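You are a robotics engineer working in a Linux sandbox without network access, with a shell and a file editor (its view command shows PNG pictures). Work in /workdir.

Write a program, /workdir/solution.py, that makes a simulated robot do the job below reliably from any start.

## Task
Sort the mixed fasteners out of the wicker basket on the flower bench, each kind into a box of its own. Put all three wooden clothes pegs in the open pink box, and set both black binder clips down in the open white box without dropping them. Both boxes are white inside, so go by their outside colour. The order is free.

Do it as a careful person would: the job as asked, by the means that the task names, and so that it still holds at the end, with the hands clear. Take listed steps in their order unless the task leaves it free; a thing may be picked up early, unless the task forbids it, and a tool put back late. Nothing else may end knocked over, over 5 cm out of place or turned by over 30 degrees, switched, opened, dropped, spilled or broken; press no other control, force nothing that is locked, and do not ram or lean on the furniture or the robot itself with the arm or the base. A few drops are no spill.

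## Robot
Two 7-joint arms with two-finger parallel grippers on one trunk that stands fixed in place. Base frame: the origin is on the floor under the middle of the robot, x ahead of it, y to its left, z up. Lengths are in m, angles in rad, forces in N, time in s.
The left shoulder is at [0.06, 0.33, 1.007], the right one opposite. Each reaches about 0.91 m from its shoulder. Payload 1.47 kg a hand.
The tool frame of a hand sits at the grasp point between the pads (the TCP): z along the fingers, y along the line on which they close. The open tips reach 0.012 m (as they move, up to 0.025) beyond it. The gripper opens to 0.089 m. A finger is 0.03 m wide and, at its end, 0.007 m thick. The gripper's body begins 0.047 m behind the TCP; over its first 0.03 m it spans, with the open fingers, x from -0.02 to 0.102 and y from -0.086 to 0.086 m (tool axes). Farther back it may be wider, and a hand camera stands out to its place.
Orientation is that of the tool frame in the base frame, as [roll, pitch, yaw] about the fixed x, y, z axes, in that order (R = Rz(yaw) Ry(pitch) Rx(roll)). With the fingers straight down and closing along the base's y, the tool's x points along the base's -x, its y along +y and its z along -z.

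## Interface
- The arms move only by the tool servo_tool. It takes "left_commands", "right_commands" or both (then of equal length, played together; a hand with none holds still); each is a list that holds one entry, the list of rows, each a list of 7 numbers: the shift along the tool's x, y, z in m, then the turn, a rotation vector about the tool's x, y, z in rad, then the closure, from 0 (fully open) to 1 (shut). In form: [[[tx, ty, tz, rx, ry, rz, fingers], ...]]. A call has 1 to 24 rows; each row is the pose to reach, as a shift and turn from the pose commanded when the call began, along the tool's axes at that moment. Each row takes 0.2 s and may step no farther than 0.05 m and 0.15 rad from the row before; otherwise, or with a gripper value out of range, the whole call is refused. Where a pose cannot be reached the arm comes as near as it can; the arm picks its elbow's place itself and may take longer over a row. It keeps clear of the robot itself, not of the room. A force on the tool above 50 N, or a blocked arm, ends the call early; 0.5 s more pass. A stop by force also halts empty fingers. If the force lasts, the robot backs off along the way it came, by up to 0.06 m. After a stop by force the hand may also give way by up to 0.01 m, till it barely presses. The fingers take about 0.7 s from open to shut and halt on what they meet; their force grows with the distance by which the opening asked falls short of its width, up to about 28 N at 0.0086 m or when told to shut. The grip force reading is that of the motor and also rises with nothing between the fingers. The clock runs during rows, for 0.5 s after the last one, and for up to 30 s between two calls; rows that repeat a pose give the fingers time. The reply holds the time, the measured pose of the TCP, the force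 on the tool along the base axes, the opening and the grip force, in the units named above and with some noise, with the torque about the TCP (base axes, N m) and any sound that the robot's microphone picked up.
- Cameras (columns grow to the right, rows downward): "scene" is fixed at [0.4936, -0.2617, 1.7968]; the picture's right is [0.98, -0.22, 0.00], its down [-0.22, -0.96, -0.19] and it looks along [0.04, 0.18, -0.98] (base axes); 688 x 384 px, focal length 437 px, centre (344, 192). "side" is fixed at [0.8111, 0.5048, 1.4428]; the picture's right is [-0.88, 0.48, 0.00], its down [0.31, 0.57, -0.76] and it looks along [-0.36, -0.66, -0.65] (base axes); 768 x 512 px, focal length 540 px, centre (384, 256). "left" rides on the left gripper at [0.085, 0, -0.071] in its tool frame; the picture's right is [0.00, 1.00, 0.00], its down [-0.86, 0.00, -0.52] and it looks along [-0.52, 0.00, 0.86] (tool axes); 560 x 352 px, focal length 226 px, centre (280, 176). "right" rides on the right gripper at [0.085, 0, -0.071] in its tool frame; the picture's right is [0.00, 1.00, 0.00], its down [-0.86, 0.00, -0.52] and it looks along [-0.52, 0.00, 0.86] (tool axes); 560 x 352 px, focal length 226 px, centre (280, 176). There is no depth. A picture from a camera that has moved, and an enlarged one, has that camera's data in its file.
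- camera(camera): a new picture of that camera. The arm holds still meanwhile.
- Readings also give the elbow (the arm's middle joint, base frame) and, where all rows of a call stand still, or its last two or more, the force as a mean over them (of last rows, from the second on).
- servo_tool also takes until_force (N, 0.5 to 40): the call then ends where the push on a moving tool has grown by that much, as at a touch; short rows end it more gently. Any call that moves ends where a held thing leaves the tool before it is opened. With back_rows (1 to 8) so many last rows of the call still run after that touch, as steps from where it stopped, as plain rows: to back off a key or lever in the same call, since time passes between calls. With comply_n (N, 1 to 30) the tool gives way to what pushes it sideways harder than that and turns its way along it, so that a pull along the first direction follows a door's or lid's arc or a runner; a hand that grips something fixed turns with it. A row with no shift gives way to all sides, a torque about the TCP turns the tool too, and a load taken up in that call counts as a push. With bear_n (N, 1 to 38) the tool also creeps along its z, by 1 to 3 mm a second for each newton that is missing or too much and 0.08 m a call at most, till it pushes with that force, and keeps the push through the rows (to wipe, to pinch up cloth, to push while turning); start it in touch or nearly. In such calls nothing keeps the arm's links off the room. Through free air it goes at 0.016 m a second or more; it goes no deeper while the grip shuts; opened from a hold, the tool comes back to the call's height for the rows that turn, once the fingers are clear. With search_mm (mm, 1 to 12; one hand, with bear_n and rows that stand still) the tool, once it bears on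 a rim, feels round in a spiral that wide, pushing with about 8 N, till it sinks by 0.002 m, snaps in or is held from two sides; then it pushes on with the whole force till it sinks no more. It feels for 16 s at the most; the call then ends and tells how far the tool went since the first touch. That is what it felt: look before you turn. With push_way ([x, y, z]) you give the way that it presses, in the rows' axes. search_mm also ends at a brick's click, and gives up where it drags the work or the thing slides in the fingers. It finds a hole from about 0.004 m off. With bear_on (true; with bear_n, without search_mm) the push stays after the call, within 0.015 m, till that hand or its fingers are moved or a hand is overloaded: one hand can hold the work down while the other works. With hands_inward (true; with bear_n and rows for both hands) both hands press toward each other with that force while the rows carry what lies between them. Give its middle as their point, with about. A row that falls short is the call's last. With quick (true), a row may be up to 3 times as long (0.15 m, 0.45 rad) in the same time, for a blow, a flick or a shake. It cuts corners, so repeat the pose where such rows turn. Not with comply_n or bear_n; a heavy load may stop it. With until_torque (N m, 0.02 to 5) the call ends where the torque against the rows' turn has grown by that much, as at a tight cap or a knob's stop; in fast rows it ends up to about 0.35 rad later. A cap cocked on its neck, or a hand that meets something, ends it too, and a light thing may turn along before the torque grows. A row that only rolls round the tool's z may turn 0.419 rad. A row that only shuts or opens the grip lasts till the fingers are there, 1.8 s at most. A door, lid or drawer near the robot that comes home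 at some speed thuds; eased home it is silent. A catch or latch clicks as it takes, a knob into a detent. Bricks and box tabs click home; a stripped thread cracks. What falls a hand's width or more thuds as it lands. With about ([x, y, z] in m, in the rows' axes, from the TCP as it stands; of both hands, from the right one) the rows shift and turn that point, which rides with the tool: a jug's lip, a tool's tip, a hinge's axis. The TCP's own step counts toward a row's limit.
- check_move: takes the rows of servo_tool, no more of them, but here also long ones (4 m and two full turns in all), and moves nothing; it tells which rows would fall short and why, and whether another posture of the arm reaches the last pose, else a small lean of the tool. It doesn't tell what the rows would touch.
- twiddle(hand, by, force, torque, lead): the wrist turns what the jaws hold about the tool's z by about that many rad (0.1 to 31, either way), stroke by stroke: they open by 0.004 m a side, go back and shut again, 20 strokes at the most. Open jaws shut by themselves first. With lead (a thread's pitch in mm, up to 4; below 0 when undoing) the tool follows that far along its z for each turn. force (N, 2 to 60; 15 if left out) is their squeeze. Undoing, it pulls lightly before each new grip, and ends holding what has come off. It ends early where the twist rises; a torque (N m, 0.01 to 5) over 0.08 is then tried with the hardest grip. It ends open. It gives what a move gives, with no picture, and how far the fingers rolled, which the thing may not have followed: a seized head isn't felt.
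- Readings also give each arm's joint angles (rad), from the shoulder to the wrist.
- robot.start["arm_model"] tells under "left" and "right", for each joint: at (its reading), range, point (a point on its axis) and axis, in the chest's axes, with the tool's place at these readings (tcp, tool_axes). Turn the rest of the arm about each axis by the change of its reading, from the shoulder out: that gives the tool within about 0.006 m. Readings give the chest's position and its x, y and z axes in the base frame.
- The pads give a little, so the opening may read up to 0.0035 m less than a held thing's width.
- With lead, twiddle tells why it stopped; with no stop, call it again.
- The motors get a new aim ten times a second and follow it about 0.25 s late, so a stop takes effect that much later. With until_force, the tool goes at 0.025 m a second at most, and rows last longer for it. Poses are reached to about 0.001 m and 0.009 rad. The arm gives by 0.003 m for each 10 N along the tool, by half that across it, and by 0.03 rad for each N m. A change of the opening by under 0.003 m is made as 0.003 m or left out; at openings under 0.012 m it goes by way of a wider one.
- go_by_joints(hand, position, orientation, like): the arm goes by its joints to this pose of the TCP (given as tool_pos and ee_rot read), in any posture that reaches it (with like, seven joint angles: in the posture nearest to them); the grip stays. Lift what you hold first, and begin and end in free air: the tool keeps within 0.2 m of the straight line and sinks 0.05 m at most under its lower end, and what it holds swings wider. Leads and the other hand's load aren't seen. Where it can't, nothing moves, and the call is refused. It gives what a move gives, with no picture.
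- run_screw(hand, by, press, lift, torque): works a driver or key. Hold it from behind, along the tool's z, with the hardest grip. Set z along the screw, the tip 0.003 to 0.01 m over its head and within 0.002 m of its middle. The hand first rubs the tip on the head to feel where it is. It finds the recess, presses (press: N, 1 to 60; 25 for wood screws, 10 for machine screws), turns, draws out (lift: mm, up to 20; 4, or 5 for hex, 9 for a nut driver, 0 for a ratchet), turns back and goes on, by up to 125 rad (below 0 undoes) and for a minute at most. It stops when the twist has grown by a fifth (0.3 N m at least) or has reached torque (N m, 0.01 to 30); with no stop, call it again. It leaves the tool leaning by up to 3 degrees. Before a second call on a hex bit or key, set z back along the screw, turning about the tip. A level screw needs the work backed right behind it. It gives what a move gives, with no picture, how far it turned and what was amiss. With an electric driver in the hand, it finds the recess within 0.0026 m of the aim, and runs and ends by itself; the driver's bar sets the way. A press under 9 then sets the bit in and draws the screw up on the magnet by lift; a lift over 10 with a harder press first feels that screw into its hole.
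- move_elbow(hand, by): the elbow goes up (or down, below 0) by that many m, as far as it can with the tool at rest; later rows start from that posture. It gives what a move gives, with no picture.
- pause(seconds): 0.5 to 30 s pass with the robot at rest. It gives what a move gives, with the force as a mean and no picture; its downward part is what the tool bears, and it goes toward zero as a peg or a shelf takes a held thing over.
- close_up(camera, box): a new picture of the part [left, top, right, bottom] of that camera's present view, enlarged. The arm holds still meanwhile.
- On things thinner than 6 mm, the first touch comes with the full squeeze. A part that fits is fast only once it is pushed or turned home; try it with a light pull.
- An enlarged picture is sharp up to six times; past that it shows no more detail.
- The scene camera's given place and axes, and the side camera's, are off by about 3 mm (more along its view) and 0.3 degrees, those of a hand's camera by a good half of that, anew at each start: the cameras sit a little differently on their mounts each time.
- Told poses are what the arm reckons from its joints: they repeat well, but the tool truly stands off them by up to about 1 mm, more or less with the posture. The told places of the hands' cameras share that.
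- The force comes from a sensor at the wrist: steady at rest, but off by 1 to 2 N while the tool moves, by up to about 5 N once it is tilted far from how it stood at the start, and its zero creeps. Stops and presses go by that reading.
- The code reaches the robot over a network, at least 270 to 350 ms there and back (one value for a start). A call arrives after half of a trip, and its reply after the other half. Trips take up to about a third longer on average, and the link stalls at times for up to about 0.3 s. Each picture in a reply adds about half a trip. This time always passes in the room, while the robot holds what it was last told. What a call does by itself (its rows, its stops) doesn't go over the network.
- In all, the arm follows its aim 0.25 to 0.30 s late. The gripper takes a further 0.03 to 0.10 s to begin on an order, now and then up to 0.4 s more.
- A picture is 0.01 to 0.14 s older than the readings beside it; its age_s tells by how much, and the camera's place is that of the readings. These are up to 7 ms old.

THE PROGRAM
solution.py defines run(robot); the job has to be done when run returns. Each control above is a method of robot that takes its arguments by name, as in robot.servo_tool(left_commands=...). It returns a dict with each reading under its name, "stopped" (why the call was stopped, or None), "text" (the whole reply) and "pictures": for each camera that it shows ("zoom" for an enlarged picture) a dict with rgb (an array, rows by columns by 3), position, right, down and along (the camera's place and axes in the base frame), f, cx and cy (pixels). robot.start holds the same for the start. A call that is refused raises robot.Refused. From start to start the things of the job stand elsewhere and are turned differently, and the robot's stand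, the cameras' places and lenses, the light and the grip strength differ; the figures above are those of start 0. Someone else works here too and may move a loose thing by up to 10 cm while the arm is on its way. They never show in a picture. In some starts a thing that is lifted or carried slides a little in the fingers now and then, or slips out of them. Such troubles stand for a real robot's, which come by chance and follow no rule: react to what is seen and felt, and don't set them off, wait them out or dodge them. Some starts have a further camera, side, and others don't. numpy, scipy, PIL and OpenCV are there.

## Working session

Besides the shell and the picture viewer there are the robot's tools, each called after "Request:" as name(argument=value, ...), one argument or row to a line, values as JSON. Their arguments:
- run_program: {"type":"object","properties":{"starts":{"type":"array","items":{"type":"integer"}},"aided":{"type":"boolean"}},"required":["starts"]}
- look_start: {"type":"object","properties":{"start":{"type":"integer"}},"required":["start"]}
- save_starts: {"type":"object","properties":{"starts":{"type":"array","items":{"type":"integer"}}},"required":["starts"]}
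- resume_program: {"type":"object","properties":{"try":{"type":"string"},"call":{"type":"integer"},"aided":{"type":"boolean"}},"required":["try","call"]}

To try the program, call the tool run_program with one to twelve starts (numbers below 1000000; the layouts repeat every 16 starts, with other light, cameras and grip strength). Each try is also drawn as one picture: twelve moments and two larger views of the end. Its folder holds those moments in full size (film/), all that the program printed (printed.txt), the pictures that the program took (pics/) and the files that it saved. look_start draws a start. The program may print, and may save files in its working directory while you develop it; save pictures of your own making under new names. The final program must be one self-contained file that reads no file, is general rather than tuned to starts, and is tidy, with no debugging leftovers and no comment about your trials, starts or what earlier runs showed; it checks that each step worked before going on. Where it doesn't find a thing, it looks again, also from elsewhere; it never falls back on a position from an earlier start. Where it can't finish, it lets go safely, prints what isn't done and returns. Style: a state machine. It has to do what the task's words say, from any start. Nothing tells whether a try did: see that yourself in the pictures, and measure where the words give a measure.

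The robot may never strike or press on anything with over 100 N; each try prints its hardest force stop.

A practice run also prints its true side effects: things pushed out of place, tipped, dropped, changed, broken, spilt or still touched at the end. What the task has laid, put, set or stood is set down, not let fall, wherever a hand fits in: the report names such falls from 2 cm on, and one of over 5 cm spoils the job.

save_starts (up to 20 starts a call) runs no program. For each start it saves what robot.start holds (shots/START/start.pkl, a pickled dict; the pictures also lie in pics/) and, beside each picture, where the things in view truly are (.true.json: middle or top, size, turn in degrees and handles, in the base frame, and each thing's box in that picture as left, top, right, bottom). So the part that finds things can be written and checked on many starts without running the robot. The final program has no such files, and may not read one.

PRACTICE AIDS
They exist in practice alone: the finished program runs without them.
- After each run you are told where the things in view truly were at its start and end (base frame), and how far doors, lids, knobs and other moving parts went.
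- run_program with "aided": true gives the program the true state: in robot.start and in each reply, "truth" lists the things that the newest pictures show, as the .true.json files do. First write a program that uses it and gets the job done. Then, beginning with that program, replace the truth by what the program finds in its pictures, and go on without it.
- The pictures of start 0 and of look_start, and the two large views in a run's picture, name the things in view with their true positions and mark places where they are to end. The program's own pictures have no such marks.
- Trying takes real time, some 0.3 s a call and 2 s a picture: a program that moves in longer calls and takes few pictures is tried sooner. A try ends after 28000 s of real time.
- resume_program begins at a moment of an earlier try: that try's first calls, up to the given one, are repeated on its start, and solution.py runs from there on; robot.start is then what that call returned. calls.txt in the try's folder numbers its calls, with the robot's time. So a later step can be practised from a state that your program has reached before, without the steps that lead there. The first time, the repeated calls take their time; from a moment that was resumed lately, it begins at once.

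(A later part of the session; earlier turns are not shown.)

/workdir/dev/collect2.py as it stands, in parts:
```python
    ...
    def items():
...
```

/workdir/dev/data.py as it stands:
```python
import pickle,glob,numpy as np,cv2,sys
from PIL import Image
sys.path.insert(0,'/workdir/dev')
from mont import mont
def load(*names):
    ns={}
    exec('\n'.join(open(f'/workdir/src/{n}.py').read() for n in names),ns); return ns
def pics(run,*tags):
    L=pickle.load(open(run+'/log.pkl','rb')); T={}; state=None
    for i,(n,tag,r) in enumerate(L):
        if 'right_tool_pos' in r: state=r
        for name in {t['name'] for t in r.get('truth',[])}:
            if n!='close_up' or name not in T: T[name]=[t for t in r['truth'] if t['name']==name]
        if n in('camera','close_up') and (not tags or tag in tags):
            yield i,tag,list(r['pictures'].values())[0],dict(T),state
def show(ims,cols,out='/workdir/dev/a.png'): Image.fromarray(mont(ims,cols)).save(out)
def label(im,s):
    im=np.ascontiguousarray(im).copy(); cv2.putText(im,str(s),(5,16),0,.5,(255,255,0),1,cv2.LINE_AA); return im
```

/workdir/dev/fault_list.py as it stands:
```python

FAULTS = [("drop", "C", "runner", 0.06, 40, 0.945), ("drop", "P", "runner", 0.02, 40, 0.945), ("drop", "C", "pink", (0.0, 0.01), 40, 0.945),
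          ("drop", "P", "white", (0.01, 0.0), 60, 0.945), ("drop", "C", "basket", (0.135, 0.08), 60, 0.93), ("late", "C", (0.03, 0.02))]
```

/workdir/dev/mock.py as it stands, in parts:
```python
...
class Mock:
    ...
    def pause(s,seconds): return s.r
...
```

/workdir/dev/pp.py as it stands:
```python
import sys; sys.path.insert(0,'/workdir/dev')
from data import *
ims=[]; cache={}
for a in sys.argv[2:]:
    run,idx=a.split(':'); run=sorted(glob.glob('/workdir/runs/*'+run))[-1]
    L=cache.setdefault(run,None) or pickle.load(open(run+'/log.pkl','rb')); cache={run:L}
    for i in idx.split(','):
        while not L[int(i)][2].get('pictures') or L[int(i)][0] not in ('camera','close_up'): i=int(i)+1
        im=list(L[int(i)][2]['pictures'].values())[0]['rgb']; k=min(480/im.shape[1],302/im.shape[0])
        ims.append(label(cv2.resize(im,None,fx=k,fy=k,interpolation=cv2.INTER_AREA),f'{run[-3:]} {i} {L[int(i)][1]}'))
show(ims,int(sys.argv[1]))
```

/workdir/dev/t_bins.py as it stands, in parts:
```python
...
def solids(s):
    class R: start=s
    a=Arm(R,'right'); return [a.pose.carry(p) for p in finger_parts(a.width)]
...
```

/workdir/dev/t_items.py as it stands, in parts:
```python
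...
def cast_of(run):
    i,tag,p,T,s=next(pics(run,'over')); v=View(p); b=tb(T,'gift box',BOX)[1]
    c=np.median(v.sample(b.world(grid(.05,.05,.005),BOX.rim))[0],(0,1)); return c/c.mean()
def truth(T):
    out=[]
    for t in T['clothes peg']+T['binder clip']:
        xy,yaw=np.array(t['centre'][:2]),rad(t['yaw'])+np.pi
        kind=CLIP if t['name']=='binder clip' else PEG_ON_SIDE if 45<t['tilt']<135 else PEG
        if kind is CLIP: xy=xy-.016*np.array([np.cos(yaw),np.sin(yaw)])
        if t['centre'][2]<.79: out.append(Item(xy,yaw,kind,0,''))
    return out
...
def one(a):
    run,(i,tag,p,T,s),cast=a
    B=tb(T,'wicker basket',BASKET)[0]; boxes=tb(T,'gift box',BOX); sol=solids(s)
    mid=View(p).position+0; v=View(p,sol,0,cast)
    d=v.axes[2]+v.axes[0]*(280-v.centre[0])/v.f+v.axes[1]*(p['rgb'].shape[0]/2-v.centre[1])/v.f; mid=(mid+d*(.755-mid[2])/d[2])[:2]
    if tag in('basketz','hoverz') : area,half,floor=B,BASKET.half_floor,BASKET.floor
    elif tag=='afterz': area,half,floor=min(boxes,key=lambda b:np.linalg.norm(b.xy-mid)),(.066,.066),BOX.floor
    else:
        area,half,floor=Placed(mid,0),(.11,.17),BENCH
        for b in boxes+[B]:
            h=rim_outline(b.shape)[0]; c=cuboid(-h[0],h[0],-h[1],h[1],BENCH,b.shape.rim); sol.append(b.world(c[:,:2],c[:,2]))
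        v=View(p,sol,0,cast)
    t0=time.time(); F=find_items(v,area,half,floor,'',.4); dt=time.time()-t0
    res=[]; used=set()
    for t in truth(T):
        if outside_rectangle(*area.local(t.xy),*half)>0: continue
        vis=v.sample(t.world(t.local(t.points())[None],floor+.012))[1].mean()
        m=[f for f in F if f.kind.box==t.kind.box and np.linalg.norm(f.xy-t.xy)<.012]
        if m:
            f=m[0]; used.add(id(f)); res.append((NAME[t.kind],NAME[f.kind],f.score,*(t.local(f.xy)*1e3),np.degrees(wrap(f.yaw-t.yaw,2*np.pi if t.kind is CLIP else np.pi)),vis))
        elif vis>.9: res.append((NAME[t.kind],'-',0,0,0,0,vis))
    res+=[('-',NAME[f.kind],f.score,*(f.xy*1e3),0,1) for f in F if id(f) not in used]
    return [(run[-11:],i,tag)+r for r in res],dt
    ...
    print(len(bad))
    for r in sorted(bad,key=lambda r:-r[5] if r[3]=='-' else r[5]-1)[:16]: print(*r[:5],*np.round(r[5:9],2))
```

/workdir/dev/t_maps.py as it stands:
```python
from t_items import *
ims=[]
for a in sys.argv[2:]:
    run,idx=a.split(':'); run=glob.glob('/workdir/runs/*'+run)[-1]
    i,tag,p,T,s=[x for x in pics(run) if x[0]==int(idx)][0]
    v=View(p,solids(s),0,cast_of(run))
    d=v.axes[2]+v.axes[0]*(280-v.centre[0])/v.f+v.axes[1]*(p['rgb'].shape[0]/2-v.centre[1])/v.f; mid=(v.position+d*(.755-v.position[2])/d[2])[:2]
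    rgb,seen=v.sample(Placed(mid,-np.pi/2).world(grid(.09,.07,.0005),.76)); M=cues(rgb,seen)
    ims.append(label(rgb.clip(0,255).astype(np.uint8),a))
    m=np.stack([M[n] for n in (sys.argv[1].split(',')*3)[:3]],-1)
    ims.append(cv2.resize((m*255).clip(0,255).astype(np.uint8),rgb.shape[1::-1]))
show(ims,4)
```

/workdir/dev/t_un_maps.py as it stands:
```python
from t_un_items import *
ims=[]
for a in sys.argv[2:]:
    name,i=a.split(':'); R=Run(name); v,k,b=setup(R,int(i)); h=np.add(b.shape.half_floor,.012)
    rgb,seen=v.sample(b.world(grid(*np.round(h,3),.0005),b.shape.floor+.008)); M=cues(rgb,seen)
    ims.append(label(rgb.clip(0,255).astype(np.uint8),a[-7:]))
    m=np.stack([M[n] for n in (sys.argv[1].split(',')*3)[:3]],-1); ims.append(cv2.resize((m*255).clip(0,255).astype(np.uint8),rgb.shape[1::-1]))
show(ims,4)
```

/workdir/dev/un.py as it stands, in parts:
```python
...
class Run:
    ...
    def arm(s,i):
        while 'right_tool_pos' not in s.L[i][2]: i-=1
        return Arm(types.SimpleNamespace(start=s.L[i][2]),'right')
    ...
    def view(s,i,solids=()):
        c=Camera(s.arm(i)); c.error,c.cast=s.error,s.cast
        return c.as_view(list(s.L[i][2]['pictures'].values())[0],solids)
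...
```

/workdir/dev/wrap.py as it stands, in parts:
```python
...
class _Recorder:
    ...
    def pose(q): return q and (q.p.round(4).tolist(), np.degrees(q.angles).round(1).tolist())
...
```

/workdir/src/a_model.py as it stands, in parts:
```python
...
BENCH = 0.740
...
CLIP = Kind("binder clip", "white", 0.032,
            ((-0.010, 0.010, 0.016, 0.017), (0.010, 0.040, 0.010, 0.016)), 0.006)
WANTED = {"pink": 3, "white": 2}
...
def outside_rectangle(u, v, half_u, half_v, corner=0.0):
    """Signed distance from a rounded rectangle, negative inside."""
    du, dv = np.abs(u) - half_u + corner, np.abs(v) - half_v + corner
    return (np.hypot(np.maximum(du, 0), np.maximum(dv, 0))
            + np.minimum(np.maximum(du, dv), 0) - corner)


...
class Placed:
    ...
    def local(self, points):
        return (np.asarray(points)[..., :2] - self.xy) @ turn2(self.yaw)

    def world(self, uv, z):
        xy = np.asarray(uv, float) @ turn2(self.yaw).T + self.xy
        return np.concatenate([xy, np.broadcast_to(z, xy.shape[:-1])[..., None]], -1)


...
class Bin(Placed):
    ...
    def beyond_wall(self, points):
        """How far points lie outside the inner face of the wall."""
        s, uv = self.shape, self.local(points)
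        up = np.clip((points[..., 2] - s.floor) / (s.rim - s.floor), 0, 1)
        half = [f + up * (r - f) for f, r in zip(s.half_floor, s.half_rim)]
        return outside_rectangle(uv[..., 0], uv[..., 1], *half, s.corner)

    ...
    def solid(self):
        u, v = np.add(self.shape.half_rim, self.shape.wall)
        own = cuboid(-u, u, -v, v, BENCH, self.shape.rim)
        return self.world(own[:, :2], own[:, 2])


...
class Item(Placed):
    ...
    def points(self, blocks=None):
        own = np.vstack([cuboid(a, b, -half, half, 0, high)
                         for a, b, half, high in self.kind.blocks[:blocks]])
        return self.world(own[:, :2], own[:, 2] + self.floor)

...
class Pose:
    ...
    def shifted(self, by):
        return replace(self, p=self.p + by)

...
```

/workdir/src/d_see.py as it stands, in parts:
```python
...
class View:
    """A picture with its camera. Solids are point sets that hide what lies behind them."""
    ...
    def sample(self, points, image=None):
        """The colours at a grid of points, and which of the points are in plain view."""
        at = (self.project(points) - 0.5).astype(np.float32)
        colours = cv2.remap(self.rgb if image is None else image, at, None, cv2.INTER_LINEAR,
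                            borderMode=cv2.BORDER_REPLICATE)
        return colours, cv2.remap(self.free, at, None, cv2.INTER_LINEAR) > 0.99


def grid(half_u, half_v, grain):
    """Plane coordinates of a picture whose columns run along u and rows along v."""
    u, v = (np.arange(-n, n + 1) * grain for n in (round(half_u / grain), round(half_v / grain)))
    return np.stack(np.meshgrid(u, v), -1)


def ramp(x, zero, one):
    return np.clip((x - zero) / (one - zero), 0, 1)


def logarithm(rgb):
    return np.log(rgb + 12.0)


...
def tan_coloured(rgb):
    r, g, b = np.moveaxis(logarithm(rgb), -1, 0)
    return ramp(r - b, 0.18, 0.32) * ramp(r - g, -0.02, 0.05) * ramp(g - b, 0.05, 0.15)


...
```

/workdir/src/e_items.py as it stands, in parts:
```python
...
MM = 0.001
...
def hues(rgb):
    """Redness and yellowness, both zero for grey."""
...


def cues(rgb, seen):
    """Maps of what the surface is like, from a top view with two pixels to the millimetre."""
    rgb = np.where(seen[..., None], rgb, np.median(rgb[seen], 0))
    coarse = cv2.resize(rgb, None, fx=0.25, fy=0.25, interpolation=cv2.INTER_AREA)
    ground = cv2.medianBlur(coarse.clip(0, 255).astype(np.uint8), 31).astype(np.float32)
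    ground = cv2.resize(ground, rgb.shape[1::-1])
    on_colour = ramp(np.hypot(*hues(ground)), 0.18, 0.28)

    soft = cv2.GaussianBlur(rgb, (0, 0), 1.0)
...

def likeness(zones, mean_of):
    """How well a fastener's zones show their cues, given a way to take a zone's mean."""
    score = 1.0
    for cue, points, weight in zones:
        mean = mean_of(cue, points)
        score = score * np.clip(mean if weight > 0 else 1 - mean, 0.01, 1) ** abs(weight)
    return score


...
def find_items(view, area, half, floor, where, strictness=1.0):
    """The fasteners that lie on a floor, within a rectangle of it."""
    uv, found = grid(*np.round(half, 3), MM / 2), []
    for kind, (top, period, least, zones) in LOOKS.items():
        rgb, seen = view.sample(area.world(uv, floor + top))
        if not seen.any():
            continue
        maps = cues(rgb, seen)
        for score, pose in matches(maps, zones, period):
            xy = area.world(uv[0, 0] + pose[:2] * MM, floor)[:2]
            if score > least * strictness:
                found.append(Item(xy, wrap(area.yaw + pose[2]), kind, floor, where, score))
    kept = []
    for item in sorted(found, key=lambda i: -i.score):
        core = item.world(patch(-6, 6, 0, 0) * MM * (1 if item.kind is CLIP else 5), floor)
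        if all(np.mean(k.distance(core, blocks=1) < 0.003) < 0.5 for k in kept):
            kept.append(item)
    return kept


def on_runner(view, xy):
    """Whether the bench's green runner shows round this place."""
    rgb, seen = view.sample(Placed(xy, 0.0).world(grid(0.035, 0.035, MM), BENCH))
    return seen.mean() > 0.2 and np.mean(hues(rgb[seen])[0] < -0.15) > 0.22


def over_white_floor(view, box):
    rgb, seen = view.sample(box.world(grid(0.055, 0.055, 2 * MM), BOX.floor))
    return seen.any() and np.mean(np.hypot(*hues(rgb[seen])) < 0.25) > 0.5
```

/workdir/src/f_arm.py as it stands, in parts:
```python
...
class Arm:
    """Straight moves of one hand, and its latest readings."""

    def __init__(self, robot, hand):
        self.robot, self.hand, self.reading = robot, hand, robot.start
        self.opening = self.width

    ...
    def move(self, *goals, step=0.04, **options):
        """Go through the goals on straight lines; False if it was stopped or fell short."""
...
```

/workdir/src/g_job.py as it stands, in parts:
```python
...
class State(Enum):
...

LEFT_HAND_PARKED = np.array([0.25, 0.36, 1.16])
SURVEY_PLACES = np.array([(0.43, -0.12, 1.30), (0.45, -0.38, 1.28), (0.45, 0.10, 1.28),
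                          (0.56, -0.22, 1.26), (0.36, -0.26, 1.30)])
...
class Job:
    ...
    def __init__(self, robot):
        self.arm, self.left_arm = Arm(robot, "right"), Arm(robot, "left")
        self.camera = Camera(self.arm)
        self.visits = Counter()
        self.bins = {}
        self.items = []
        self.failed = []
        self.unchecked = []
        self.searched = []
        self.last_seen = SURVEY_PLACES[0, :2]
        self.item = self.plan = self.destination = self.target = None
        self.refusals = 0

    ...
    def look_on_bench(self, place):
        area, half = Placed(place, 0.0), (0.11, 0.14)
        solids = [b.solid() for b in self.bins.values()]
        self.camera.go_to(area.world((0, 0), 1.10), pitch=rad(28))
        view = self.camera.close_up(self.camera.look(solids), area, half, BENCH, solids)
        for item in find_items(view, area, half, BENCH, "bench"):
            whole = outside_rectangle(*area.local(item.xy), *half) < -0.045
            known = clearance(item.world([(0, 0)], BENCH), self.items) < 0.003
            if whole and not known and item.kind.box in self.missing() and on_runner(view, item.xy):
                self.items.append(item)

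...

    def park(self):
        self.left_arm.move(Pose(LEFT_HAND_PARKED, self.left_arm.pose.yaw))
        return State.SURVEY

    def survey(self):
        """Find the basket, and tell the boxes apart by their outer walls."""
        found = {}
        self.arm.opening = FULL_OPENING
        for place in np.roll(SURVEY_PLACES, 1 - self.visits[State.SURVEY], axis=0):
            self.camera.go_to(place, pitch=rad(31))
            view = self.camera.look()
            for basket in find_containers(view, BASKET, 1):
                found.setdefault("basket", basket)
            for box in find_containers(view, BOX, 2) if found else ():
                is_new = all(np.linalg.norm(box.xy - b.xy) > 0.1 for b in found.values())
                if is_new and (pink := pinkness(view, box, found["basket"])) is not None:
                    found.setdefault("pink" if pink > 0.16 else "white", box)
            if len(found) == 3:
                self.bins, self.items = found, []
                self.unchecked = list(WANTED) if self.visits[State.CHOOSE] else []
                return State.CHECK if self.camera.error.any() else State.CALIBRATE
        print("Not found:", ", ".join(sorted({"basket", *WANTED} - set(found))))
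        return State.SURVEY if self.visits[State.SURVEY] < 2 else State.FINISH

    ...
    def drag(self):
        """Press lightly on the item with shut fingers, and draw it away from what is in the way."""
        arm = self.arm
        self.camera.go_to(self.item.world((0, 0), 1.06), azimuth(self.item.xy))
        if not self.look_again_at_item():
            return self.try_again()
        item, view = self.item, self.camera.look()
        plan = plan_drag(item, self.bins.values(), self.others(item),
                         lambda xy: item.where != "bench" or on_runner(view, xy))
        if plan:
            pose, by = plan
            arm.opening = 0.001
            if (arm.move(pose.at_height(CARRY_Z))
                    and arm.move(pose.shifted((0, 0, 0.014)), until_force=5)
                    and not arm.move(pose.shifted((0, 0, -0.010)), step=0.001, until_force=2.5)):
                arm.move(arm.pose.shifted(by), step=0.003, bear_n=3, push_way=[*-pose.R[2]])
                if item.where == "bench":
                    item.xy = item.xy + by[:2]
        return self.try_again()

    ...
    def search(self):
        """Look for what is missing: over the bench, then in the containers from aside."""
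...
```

View /workdir/dev/a.png

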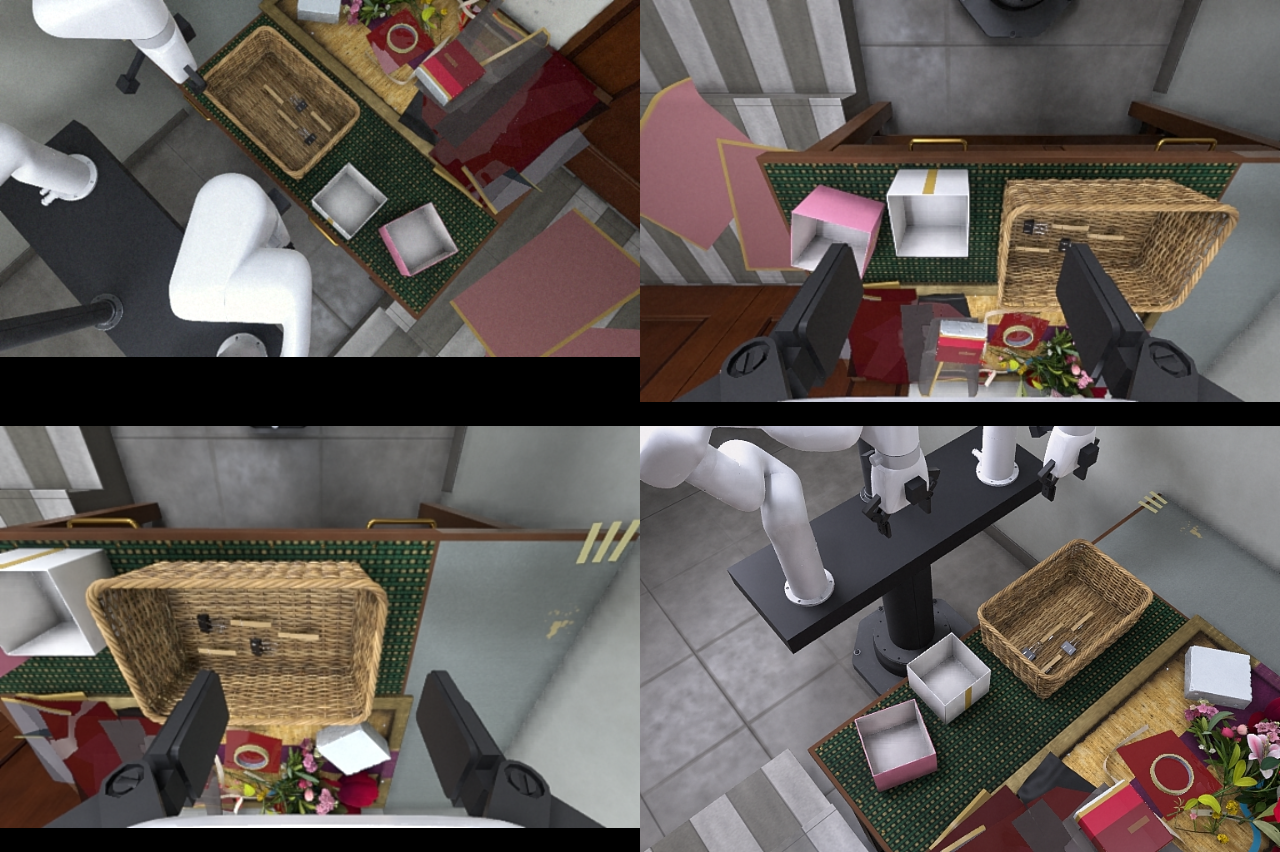

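```bash
cd /workdir/dev; python3 - <<'E'
import pickle,glob,re,numpy as np
from scipy.spatial.transform import Rotation as Ro
for p in sorted(glob.glob('/workdir/runs/01[3-6]*')):
    L=pickle.load(open(p+'/log.pkl','rb')); seen=set()
    for i,(n,t,r) in enumerate(L):
        for line in r.get('text','').split('\n'):
            if re.search('leant|hardest|touch|brush|sound|thud|heard',line) and line not in seen: seen.add(line); print(p[-11:],i,t,line[:110])
s=L[0][2]; M=s['arm_model']['left']; print({k:(v if k!='joints' else 0) for k,v in M.items()} if isinstance(M,dict) else M)
print(M['joints'] if isinstance(M,dict) and 'joints' in M else '')
E
```

```text
013_start50 113 carry heard: thud
016_start66 67 carry heard: thud
016_start67 1 park the left forearm leant on something, up to 70 N
016_start67 1 park hardest press of base, trunk or arm so far: 69 N
016_start67 2 survey the left forearm leant on something, up to 61 N
016_start67 23 carry heard: thud, thud, thud
016_start68 67 carry heard: thud
016_start69 25 carry heard: thud
016_start70 69 carry heard: thud
{'at': [0.92642, -0.35936, -0.27122, 1.92946, -0.09495, 1.55945, -2.46842], 'range': [[-3.05433, 3.05433], [-2.02458, 2.05949], [-3.05433, 3.05433], [-0.05236, 3.15905], [-3.05433, 3.05433], [-1.65806, 3.10669], [-3.05433, 3.05433]], 'point': [[0.06, 0.33, 0.0], [0.06, 0.33, 0.0], [-0.0019, 0.4124, 0.2743], [0.0378, 0.383, 0.2921], [0.3109, 0.1747, 0.3653], [0.3109, 0.1747, 0.3653], [0.3703, 0.1273, 0.2683]], 'axis': [[0.0, 0.0, -1.0], [0.7995, 0.6007, 0.0], [0.2112, -0.2811, -0.9361], [0.6197, 0.7792, -0.0942], [-0.782, 0.6232, 0.0115], [0.6233, 0.782, 0.0006], [-0.0003, -0.0005, 1.0]], 'slides': [False, False, False, False, False, False, False], 'tcp': [0.3704, 0.1274, 0.1185], 'tool_axes': [[-1.0, -0.0002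, -0.0003], [-0.0002, 1.0, 0.0005], [0.0003, 0.0005, -1.0]]}
```

```bash
cd /workdir/dev; cat > t_park.py <<'E'
import pickle,glob,numpy as np
from scipy.spatial.transform import Rotation as Ro
from scipy.optimize import least_squares
def fk(M,q):
    P=np.array(M['point']+[M['tcp']]); A=np.array(M['axis']); T=np.array(M['tool_axes'])
    for j in range(7):
        R=Ro.from_rotvec(A[j]*(q[j]-M['at'][j])).as_matrix()
        P[j+1:]=(P[j+1:]-P[j])@R.T+P[j]; A[j+1:]=A[j+1:]@R.T; T=T@R.T
    return P+(0,0,1.007),T
starts=[pickle.load(open(p+'/log.pkl','rb'))[0][2] for p in sorted(glob.glob('/workdir/runs/01[4-6]*'))]
M=starts[0]['arm_model']['left']
for goal in ((.25,.36,1.16),(.26,.34,1.20)):
    def res(x):
        q=[x[0],x[1],0,x[2],0,x[3],x[4]]; P,T=fk(M,q); return np.r_[P[-1]-goal,(T-np.diag([-1,1,-1])).ravel()*.1]
    x=least_squares(res,[0,-.8,2.1,1.7,-2.9]).x; q=np.array([x[0],x[1],0,x[2],0,x[3],x[4]]); print(goal,q.round(2),fk(M,q)[0][[3,4,7]].round(2).tolist())
    print('max y',max(fk(s['arm_model']['left'],np.array(s['left_joint angles'])*(1-t)+q*t)[0][:,1].max() for s in starts for t in np.linspace(0,1,11)).round(3))
E
python3 t_park.py
```

```text
(0.25, 0.36, 1.16) [-0.16 -0.87  0.    2.16  0.    1.86 -3.3 ] [[-0.13, 0.3, 1.24], [0.17, 0.35, 1.41], [0.25, 0.36, 1.16]]
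max y 0.456
(0.26, 0.34, 1.2) [-0.05 -0.78  0.    1.99  0.    1.93 -3.19] [[-0.11, 0.32, 1.25], [0.18, 0.34, 1.45], [0.26, 0.34, 1.2]]
max y 0.456
```

```bash
cd /workdir/dev; cat >> t_park.py <<'E'
q=[-.16,-.87,0,2.16,0,1.86,-2.5]; P,T=fk(M,q); print(P[-1].round(3),Ro.from_matrix(T.T).as_euler('xyz').round(2),'camera',(P[-1]+T.T@(.085,0,-.071)).round(2))
E
python3 t_park.py | tail -1; python3 pp.py 3 016_start66:130,136,142 016_start68:124 016_start69:121,136,161,212 016_start67:179
```

```text
[0.249 0.361 1.158] [ 3.14 -0.01 -2.34] camera [0.19 0.3  1.23]
```

View /workdir/dev/a.png

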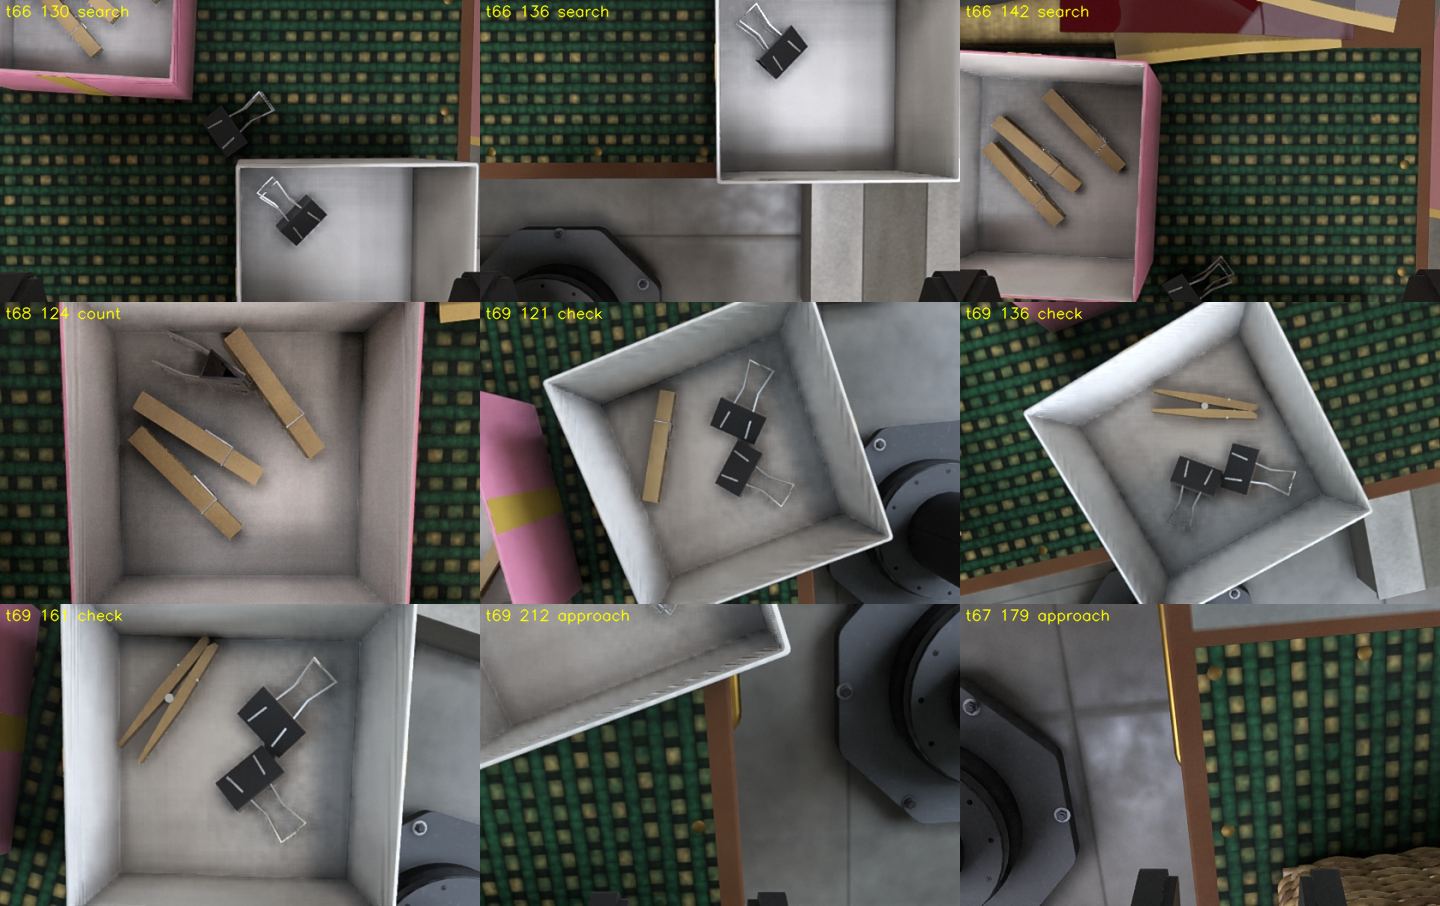

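```bash
cd /workdir/dev; python3 - <<'E'
from un import *
R=Run('016_start69')
for i in [*range(128,134),*range(143,144),*range(153,159)]:
    n,t,r=R.L[i]
    if n=='servo_tool':
        a=R.arm(i); print(i,t,a.pose.p.round(4),np.degrees(a.pose.angles).round(),r['right_contact_force'],r['right_width'],r['args'],(r['stopped'] or '')[:60],r['t'])
R=Run('016_start66'); ims=[]
for i in (130,):
    v=R.view(i,[b.solid() for b in R.bins.values()]); A=Placed(np.array([.52,-.36]),0)
    rgb,seen=v.sample(A.world(grid(.11,.14,.0005),BENCH+.008)); M=cues(rgb,seen)
    ims+=[(rgb*1.8).clip(0,255).astype(np.uint8),cv2.resize((np.stack([M[n] for n in ('black','edge','wire')],-1)*(255,80,255)).clip(0,255).astype(np.uint8),rgb.shape[1::-1])]
    print([(f.kind.name,f.xy.round(3),round(f.score,2),on_runner(v,f.xy)) for f in find_items(v,A,(.11,.14),BENCH,'bench',.4)])
show(ims,2)
E
```

```text
129 drag [ 0.4628 -0.2017  0.9455] [-13.  10.  -0.] [-0.2, -0.3, -0.4] 0.0 {}  350.6
130 drag [ 0.4631 -0.202   0.7936] [-14.  10.  -0.] [0.4, 0.0, -0.5] 0.0 {'until_force': 5}  357.4
131 drag [ 0.4635 -0.2017  0.7813] [-14.  10.  -0.] [0.0, 0.1, 0.5] 0.0 {'until_force': 2.5} stopped in row 16 (right hand): the force on the tool change 361.5
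132 drag [ 0.4438 -0.1944  0.7792] [-14.  10.  -0.] [0.1, 0.0, -0.4] 0.0 {'bear_n': 3, 'push_way': [np.float64(-0.17364817766693033), np.float64(-0.0), np.float64(0.984807753012208)]}  363.7
133 drag [ 0.4445 -0.1947  0.9452] [-14.  10.   0.] [-0.1, 0.1, -0.7] 0.0 {}  366.4
154 drag [ 0.4619 -0.2091  0.946 ] [-73.  10.  20.] [0.3, -0.3, -0.9] 0.0 {}  416.2
155 drag [ 0.462  -0.2095  0.7897] [-73.  10.  20.] [0.4, -0.3, -1.3] 0.0 {'until_force': 5}  423.2
156 drag [ 0.4626 -0.2092  0.7791] [-73.  10.  20.] [0.0, -0.2, -1.0] 0.0 {'until_force': 2.5} stopped in row 14 (right hand): the force on the tool change 426.8
157 drag [ 0.4724 -0.2252  0.7792] [-73.  10.  20.] [-0.8, 1.2, 4.2] 0.0 {'bear_n': 3, 'push_way': [np.float64(-0.16317591116653477), np.float64(0.34202014332566866), np.float64(0.9254165783983233)]}  429.0
158 drag [ 0.4726 -0.2254  0.9433] [-73.  10.  20.] [0.2, -0.5, -0.9] 0.0 {}  431.7
[('binder clip', array([ 0.537, -0.343]), np.float64(0.22), np.True_)]
```

View /workdir/dev/a.png

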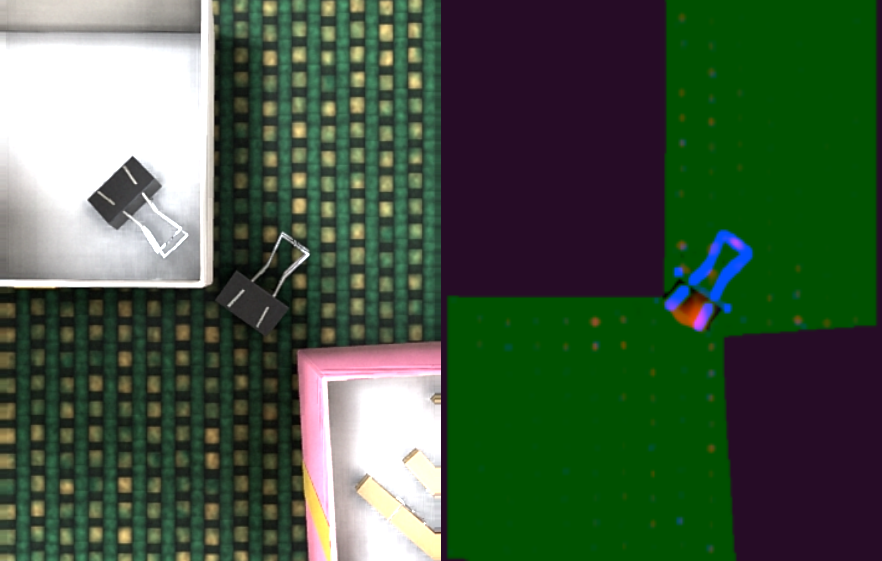

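```bash
cd /workdir; python3 - <<'E'
p='src/e_items.py'; s=open(p).read()
old=s[s.index('def cues('):s.index('def likeness')]
s=s.replace(old,'''def cues(rgb, seen, on_white):
    """Maps of what the surface is like, from a top view with two pixels to the millimetre."""
    rgb = np.where(seen[..., None], rgb, np.median(rgb[seen], 0))
    coarse = cv2.resize(rgb, None, fx=0.25, fy=0.25, interpolation=cv2.INTER_AREA)
    ground = cv2.medianBlur(coarse.clip(0, 255).astype(np.uint8), 31).astype(np.float32)
    ground = cv2.resize(ground, rgb.shape[1::-1])

    soft = cv2.GaussianBlur(rgb, (0, 0), 1.0)
    light, (red, yellow) = logarithm(soft.mean(-1)), hues(soft)
    lighter = light - logarithm(ground.mean(-1))
    slope = np.hypot(*np.gradient(light))
    rough = cv2.GaussianBlur(slope, (0, 0), 1.8) / (cv2.blur(slope, (61, 61)) + 0.02)
    thin = cv2.morphologyEx(light, cv2.MORPH_TOPHAT, np.ones((7, 7)))
    wood = tan_coloured(soft) * ramp(red, 0.42, 0.32) * ramp(yellow, 0.75, 0.60)
    grey, not_green = ramp(yellow, 0.24, 0.12) * ramp(red, 0.45, 0.30), ramp(red, -0.2, -0.08)

    if on_white:
        # Shadows are dark here too, but less so than a clip beside them, and have no outline.
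        darkest = cv2.erode(cv2.medianBlur(lighter.astype(np.float32), 5), np.ones((21, 21)))
        black = ramp(lighter / np.minimum(darkest, -0.4), 0.35, 0.55) * (1 - wood)
        edge = cv2.dilate(ramp(slope, 0.025, 0.06), np.ones((7, 7)))
    else:
        dim = ramp(light - logarithm(np.maximum(ground.mean(-1), 70)), 0.3, 0.0)
        black, edge = np.maximum(grey * dim, ramp(lighter, -0.45, -0.75)), 1.0
        overexposed = ramp(soft[..., 1], 215, 230)
        wood = np.maximum(wood, overexposed)

    maps = {
        "plain wood": wood * ramp(rough, 0.50, 0.25) * ramp(lighter, -0.6, -0.3),
        "light wood": wood * np.maximum(ramp(lighter, -0.05, 0.2), 1 - tan_coloured(ground)),
        "black": cv2.medianBlur((255 * black * not_green).astype(np.uint8), 13) / 255,
        "edge": edge,
        "metal": ramp(np.hypot(red, yellow), 0.22, 0.12) * ramp(lighter, -0.5, -0.1),
        "wire": cv2.dilate(grey * not_green * ramp(thin, 0.04, 0.14), np.ones((5, 5))),
    }
    return {name: cv2.GaussianBlur(np.where(seen, m, 0.15), (0, 0), 0.8)[::2, ::2].astype(np.float32)
            for name, m in maps.items()}


''')
s=s.replace("maps = cues(rgb, seen)","maps = cues(rgb, seen, on_white=where in WANTED)")
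old=s[s.index('def on_runner'):s.index('def over_white_floor')]
s=s.replace(old,'''def on_runner(view, place):
    """Whether the bench's green runner shows on both sides of this place."""
    shares = []
    for side in (-1, 1):
        rgb, seen = view.sample(place.world(grid(0.035, 0.012, MM) + (0, side * 0.024), BENCH))
        if seen.mean() > 0.15:
            shares.append(np.mean(hues(rgb[seen])[0] < -0.15))
    return min(shares, default=0.0) > 0.15


''')
open(p,'w').write(s)
p='src/g_job.py'; s=open(p).read()
s=s.replace("and on_runner(view, item.xy):","and on_runner(view, item):")
s=s.replace('on_runner(view, xy))','on_runner(view, Placed(xy, np.pi / 2)))')
s=s.replace('''LEFT_HAND_PARKED = np.array([0.25, 0.36, 1.16])
''','''# The left arm folds back with its elbow inboard, since a wall stands on that side.
LEFT_ARM_PARKED = dict(hand="left", position=[0.25, 0.36, 1.16], orientation=[3.14, 0.0, -2.34],
                       like=[-0.16, -0.87, 0.0, 2.16, 0.0, 1.86, -2.5])
''')
s=s.replace('''        self.arm, self.left_arm = Arm(robot, "right"), Arm(robot, "left")
''','''        self.robot, self.arm = robot, Arm(robot, "right")
''')
old=s[s.index('    def park(self)'):s.index('    def survey(self)')]
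s=s.replace(old,'''    def park(self):
        """Take the left arm out of the right one's way."""
        try:
            at = self.robot.go_by_joints(**LEFT_ARM_PARKED)["left_tool_pos"]
            if np.allclose(at, LEFT_ARM_PARKED["position"], atol=0.05):
                return State.SURVEY
        except self.robot.Refused:
            pass
        if self.visits[State.PARK] > 2:
            return State.SURVEY
        left = Arm(self.robot, "left", self.robot.pause(seconds=0.5))
        left.move(left.pose.shifted((-0.02, 0.03, 0.02)))
        return State.PARK

''')
open(p,'w').write(s)
p='src/f_arm.py'; s=open(p).read()
s=s.replace('''    def __init__(self, robot, hand):
        self.robot, self.hand, self.reading = robot, hand, robot.start
''','''    def __init__(self, robot, hand, reading=None):
        self.robot, self.hand, self.reading = robot, hand, reading or robot.start
''')
open(p,'w').write(s)
p='dev/t_items.py'; s=open(p).read()
s=s.replace("F=find_items(v,area,half,floor,'',.4);","F=find_items(v,area,half,floor,'white' if tag=='afterz' else '',.4); F=[f for f in F if (on_runner(v,f) and outside_rectangle(*area.local(f.xy),*half)<-.03 if tag=='benchz' else area.beyond_wall(f.points(1)).max()<.009)];")
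open(p,'w').write(s)
E
sed -i 's/M=cues(rgb,seen)/M=cues(rgb,seen,False)/' dev/t_maps.py; sed -i "s/M=cues(rgb,seen)/M=cues(rgb,seen,k!='basket')/" dev/t_un_maps.py
cd dev; python3 t_items.py benchz | cut -c1-180;  python3 t_items.py basketz afterz | head -8 | cut -c1-180
```

```text
7 time 4.430689130510602
P 3 score pct [0.97 0.97 0.98 0.98] err mean [-3.1 -1.4] p95 [3.4 2.2 0.2] | false []
V 4 score pct [0.71 0.72 0.76 0.78] err mean [ 1.1 -2. ] p95 [3.3 5.5 4.7] | false []
C 2 score pct [0.58 0.59 0.63 0.67] err mean [ 0.1 -0.1] p95 [3.2 0.9 0.7] | false []
1
012_start41 158 benchz C - 0 0 0 0
85 time 4.290905326955459
P 163 score pct [0.53 0.84 0.89 0.91] err mean [-0.3 -0.1] p95 [4.8 5.  1.9] | false [0.27, 0.27, 0.26, 0.25, 0.25, 0.25, 0.24, 0.23]
V 14 score pct [0.86 0.86 0.89 0.9 ] err mean [-1.1 -0.9] p95 [3.9 6.5 5.3] | false [0.41, 0.41, 0.4, 0.4, 0.4, 0.39, 0.39, 0.39]
C 132 score pct [0.38 0.5  0.68 0.74] err mean [1.9 0.4] p95 [5.2 5.  3.3] | false [0.43, 0.38, 0.38, 0.37, 0.25, 0.24, 0.24, 0.24]
11
012_start43 124 basketz C C 0.38 2.85 0.25 -2.38
012_start43 85 basketz C C 0.4 2.73 0.58 -3.65
012_start43 103 basketz C C 0.41 2.9 -0.22 -2.5
```

```bash
cd /workdir/dev; sed -i 's/\[:16\]: print/[:16:1]: print/' t_items.py; python3 t_items.py basketz afterz | grep ' - C' | cut -c1-120; python3 - <<'E'
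from un import *
R=Run('016_start66')
v=R.view(130,[b.solid() for b in R.bins.values()]); A=Placed(np.array([.52,-.36]),0)
print([(f.kind.name,f.xy.round(3),round(f.score,2),on_runner(v,f)) for f in find_items(v,A,(.11,.14),BENCH,'bench',.4)])
E
python3 - <<'E'
from t_items import *
ims=[]
for a in ('012_start43:124','012_start43:85','012_start41:158'):
    run,idx=a.split(':'); run=glob.glob('/workdir/runs/*'+run)[-1]
    i,tag,p,T,s=[x for x in pics(run) if x[0]==int(idx)][0]; v=View(p,solids(s),0,cast_of(run))
    for t in truth(T):
        if t.kind is CLIP and v.sample(t.world([[(0,0)]],.755))[1].all():
            rgb,seen=v.sample(Placed(t.xy,0).world(grid(.06,.06,.0005),.756)); M=cues(rgb,seen,False)
            ims+=[label((rgb*1.3).clip(0,255).astype(np.uint8),a[-9:]),cv2.resize((np.stack([M[n] for n in ('black','plain wood','wire')],-1)*255).clip(0,255).astype(np.uint8),rgb.shape[1::-1])]
show(ims,6)
E
```

```text
/010_start4 125 afterz - C 0.43 450.92 -383.49 0.0
/010_start1 124 afterz - C 0.38 493.91 -228.9 0.0
/010_start3 125 afterz - C 0.38 463.65 -299.05 0.0
/010_start6 82 afterz - C 0.37 380.31 -110.83 0.0
[('binder clip', array([ 0.537, -0.348]), np.float64(0.68), np.True_)]
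```

View /workdir/dev/a.png

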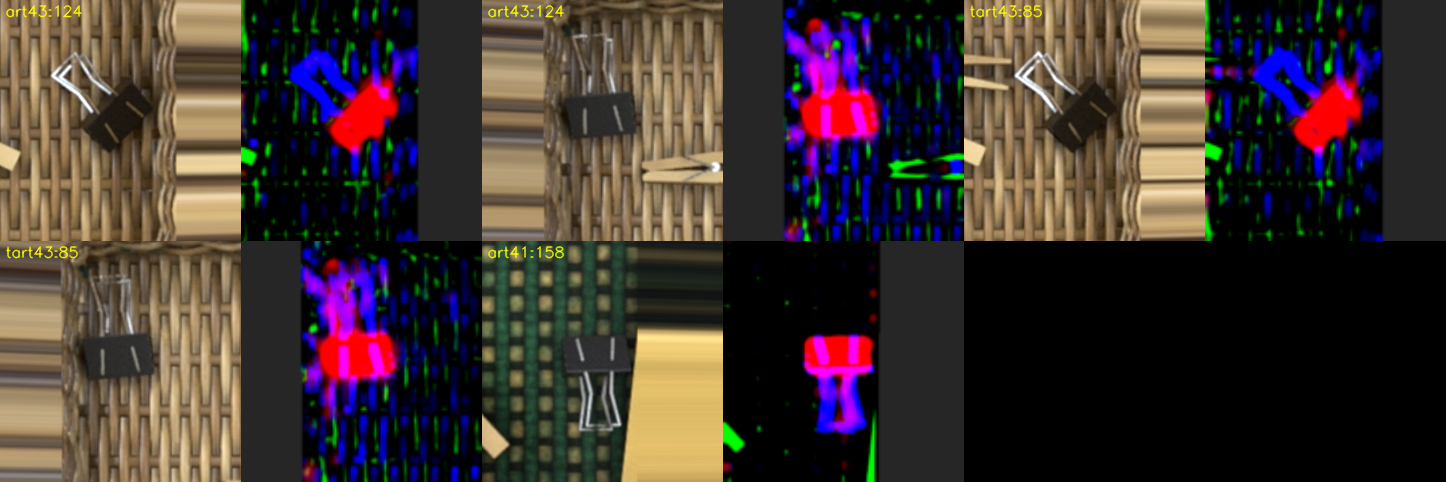

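```bash
cd /workdir; ls; ls src dev; cat dev/build.sh; wc -l src/*.py
```

```text
dev
pics
runs
shots
solution.py
src
start0
dev:
a.png
aided.py
build.sh
collect.py
collect2.py
data.py
e2.py
e3.py
fault_list.py
faults.py
lib.py
m_left0.png
m_left1.png
m_right0.png
m_right1.png
m_scene0.png
m_scene1.png
m_side0.png
m_side1.png
meas.py
mm.py
mock.py
mont.py
notes.py
pp.py
showlog.py
t_bins.py
t_bins2.py
t_crop.py
t_drag.py
t_items.py
t_maps.py
t_park.py
t_plan.py
t_refit.py
t_survey.py
t_touch.py
t_un_items.py
t_un_maps.py
truth.py
un.py
wrap.py

src:
a_model.py
b_plan.py
d_see.py
e_items.py
f_arm.py
g_job.py
#!/bin/sh
cd /workdir; cat src/[a-g]_*.py > solution.py
[ "$1" = final ] || cat dev/wrap.py >> solution.py
[ "$1" = faults ] && cat dev/faults.py dev/fault_list.py >> solution.py
python3 -c "import runpy; runpy.run_path('solution.py')" && wc -l solution.py
  248 src/a_model.py
  182 src/b_plan.py
  211 src/d_see.py
  159 src/e_items.py
   95 src/f_arm.py
  389 src/g_job.py
 1284 total
```

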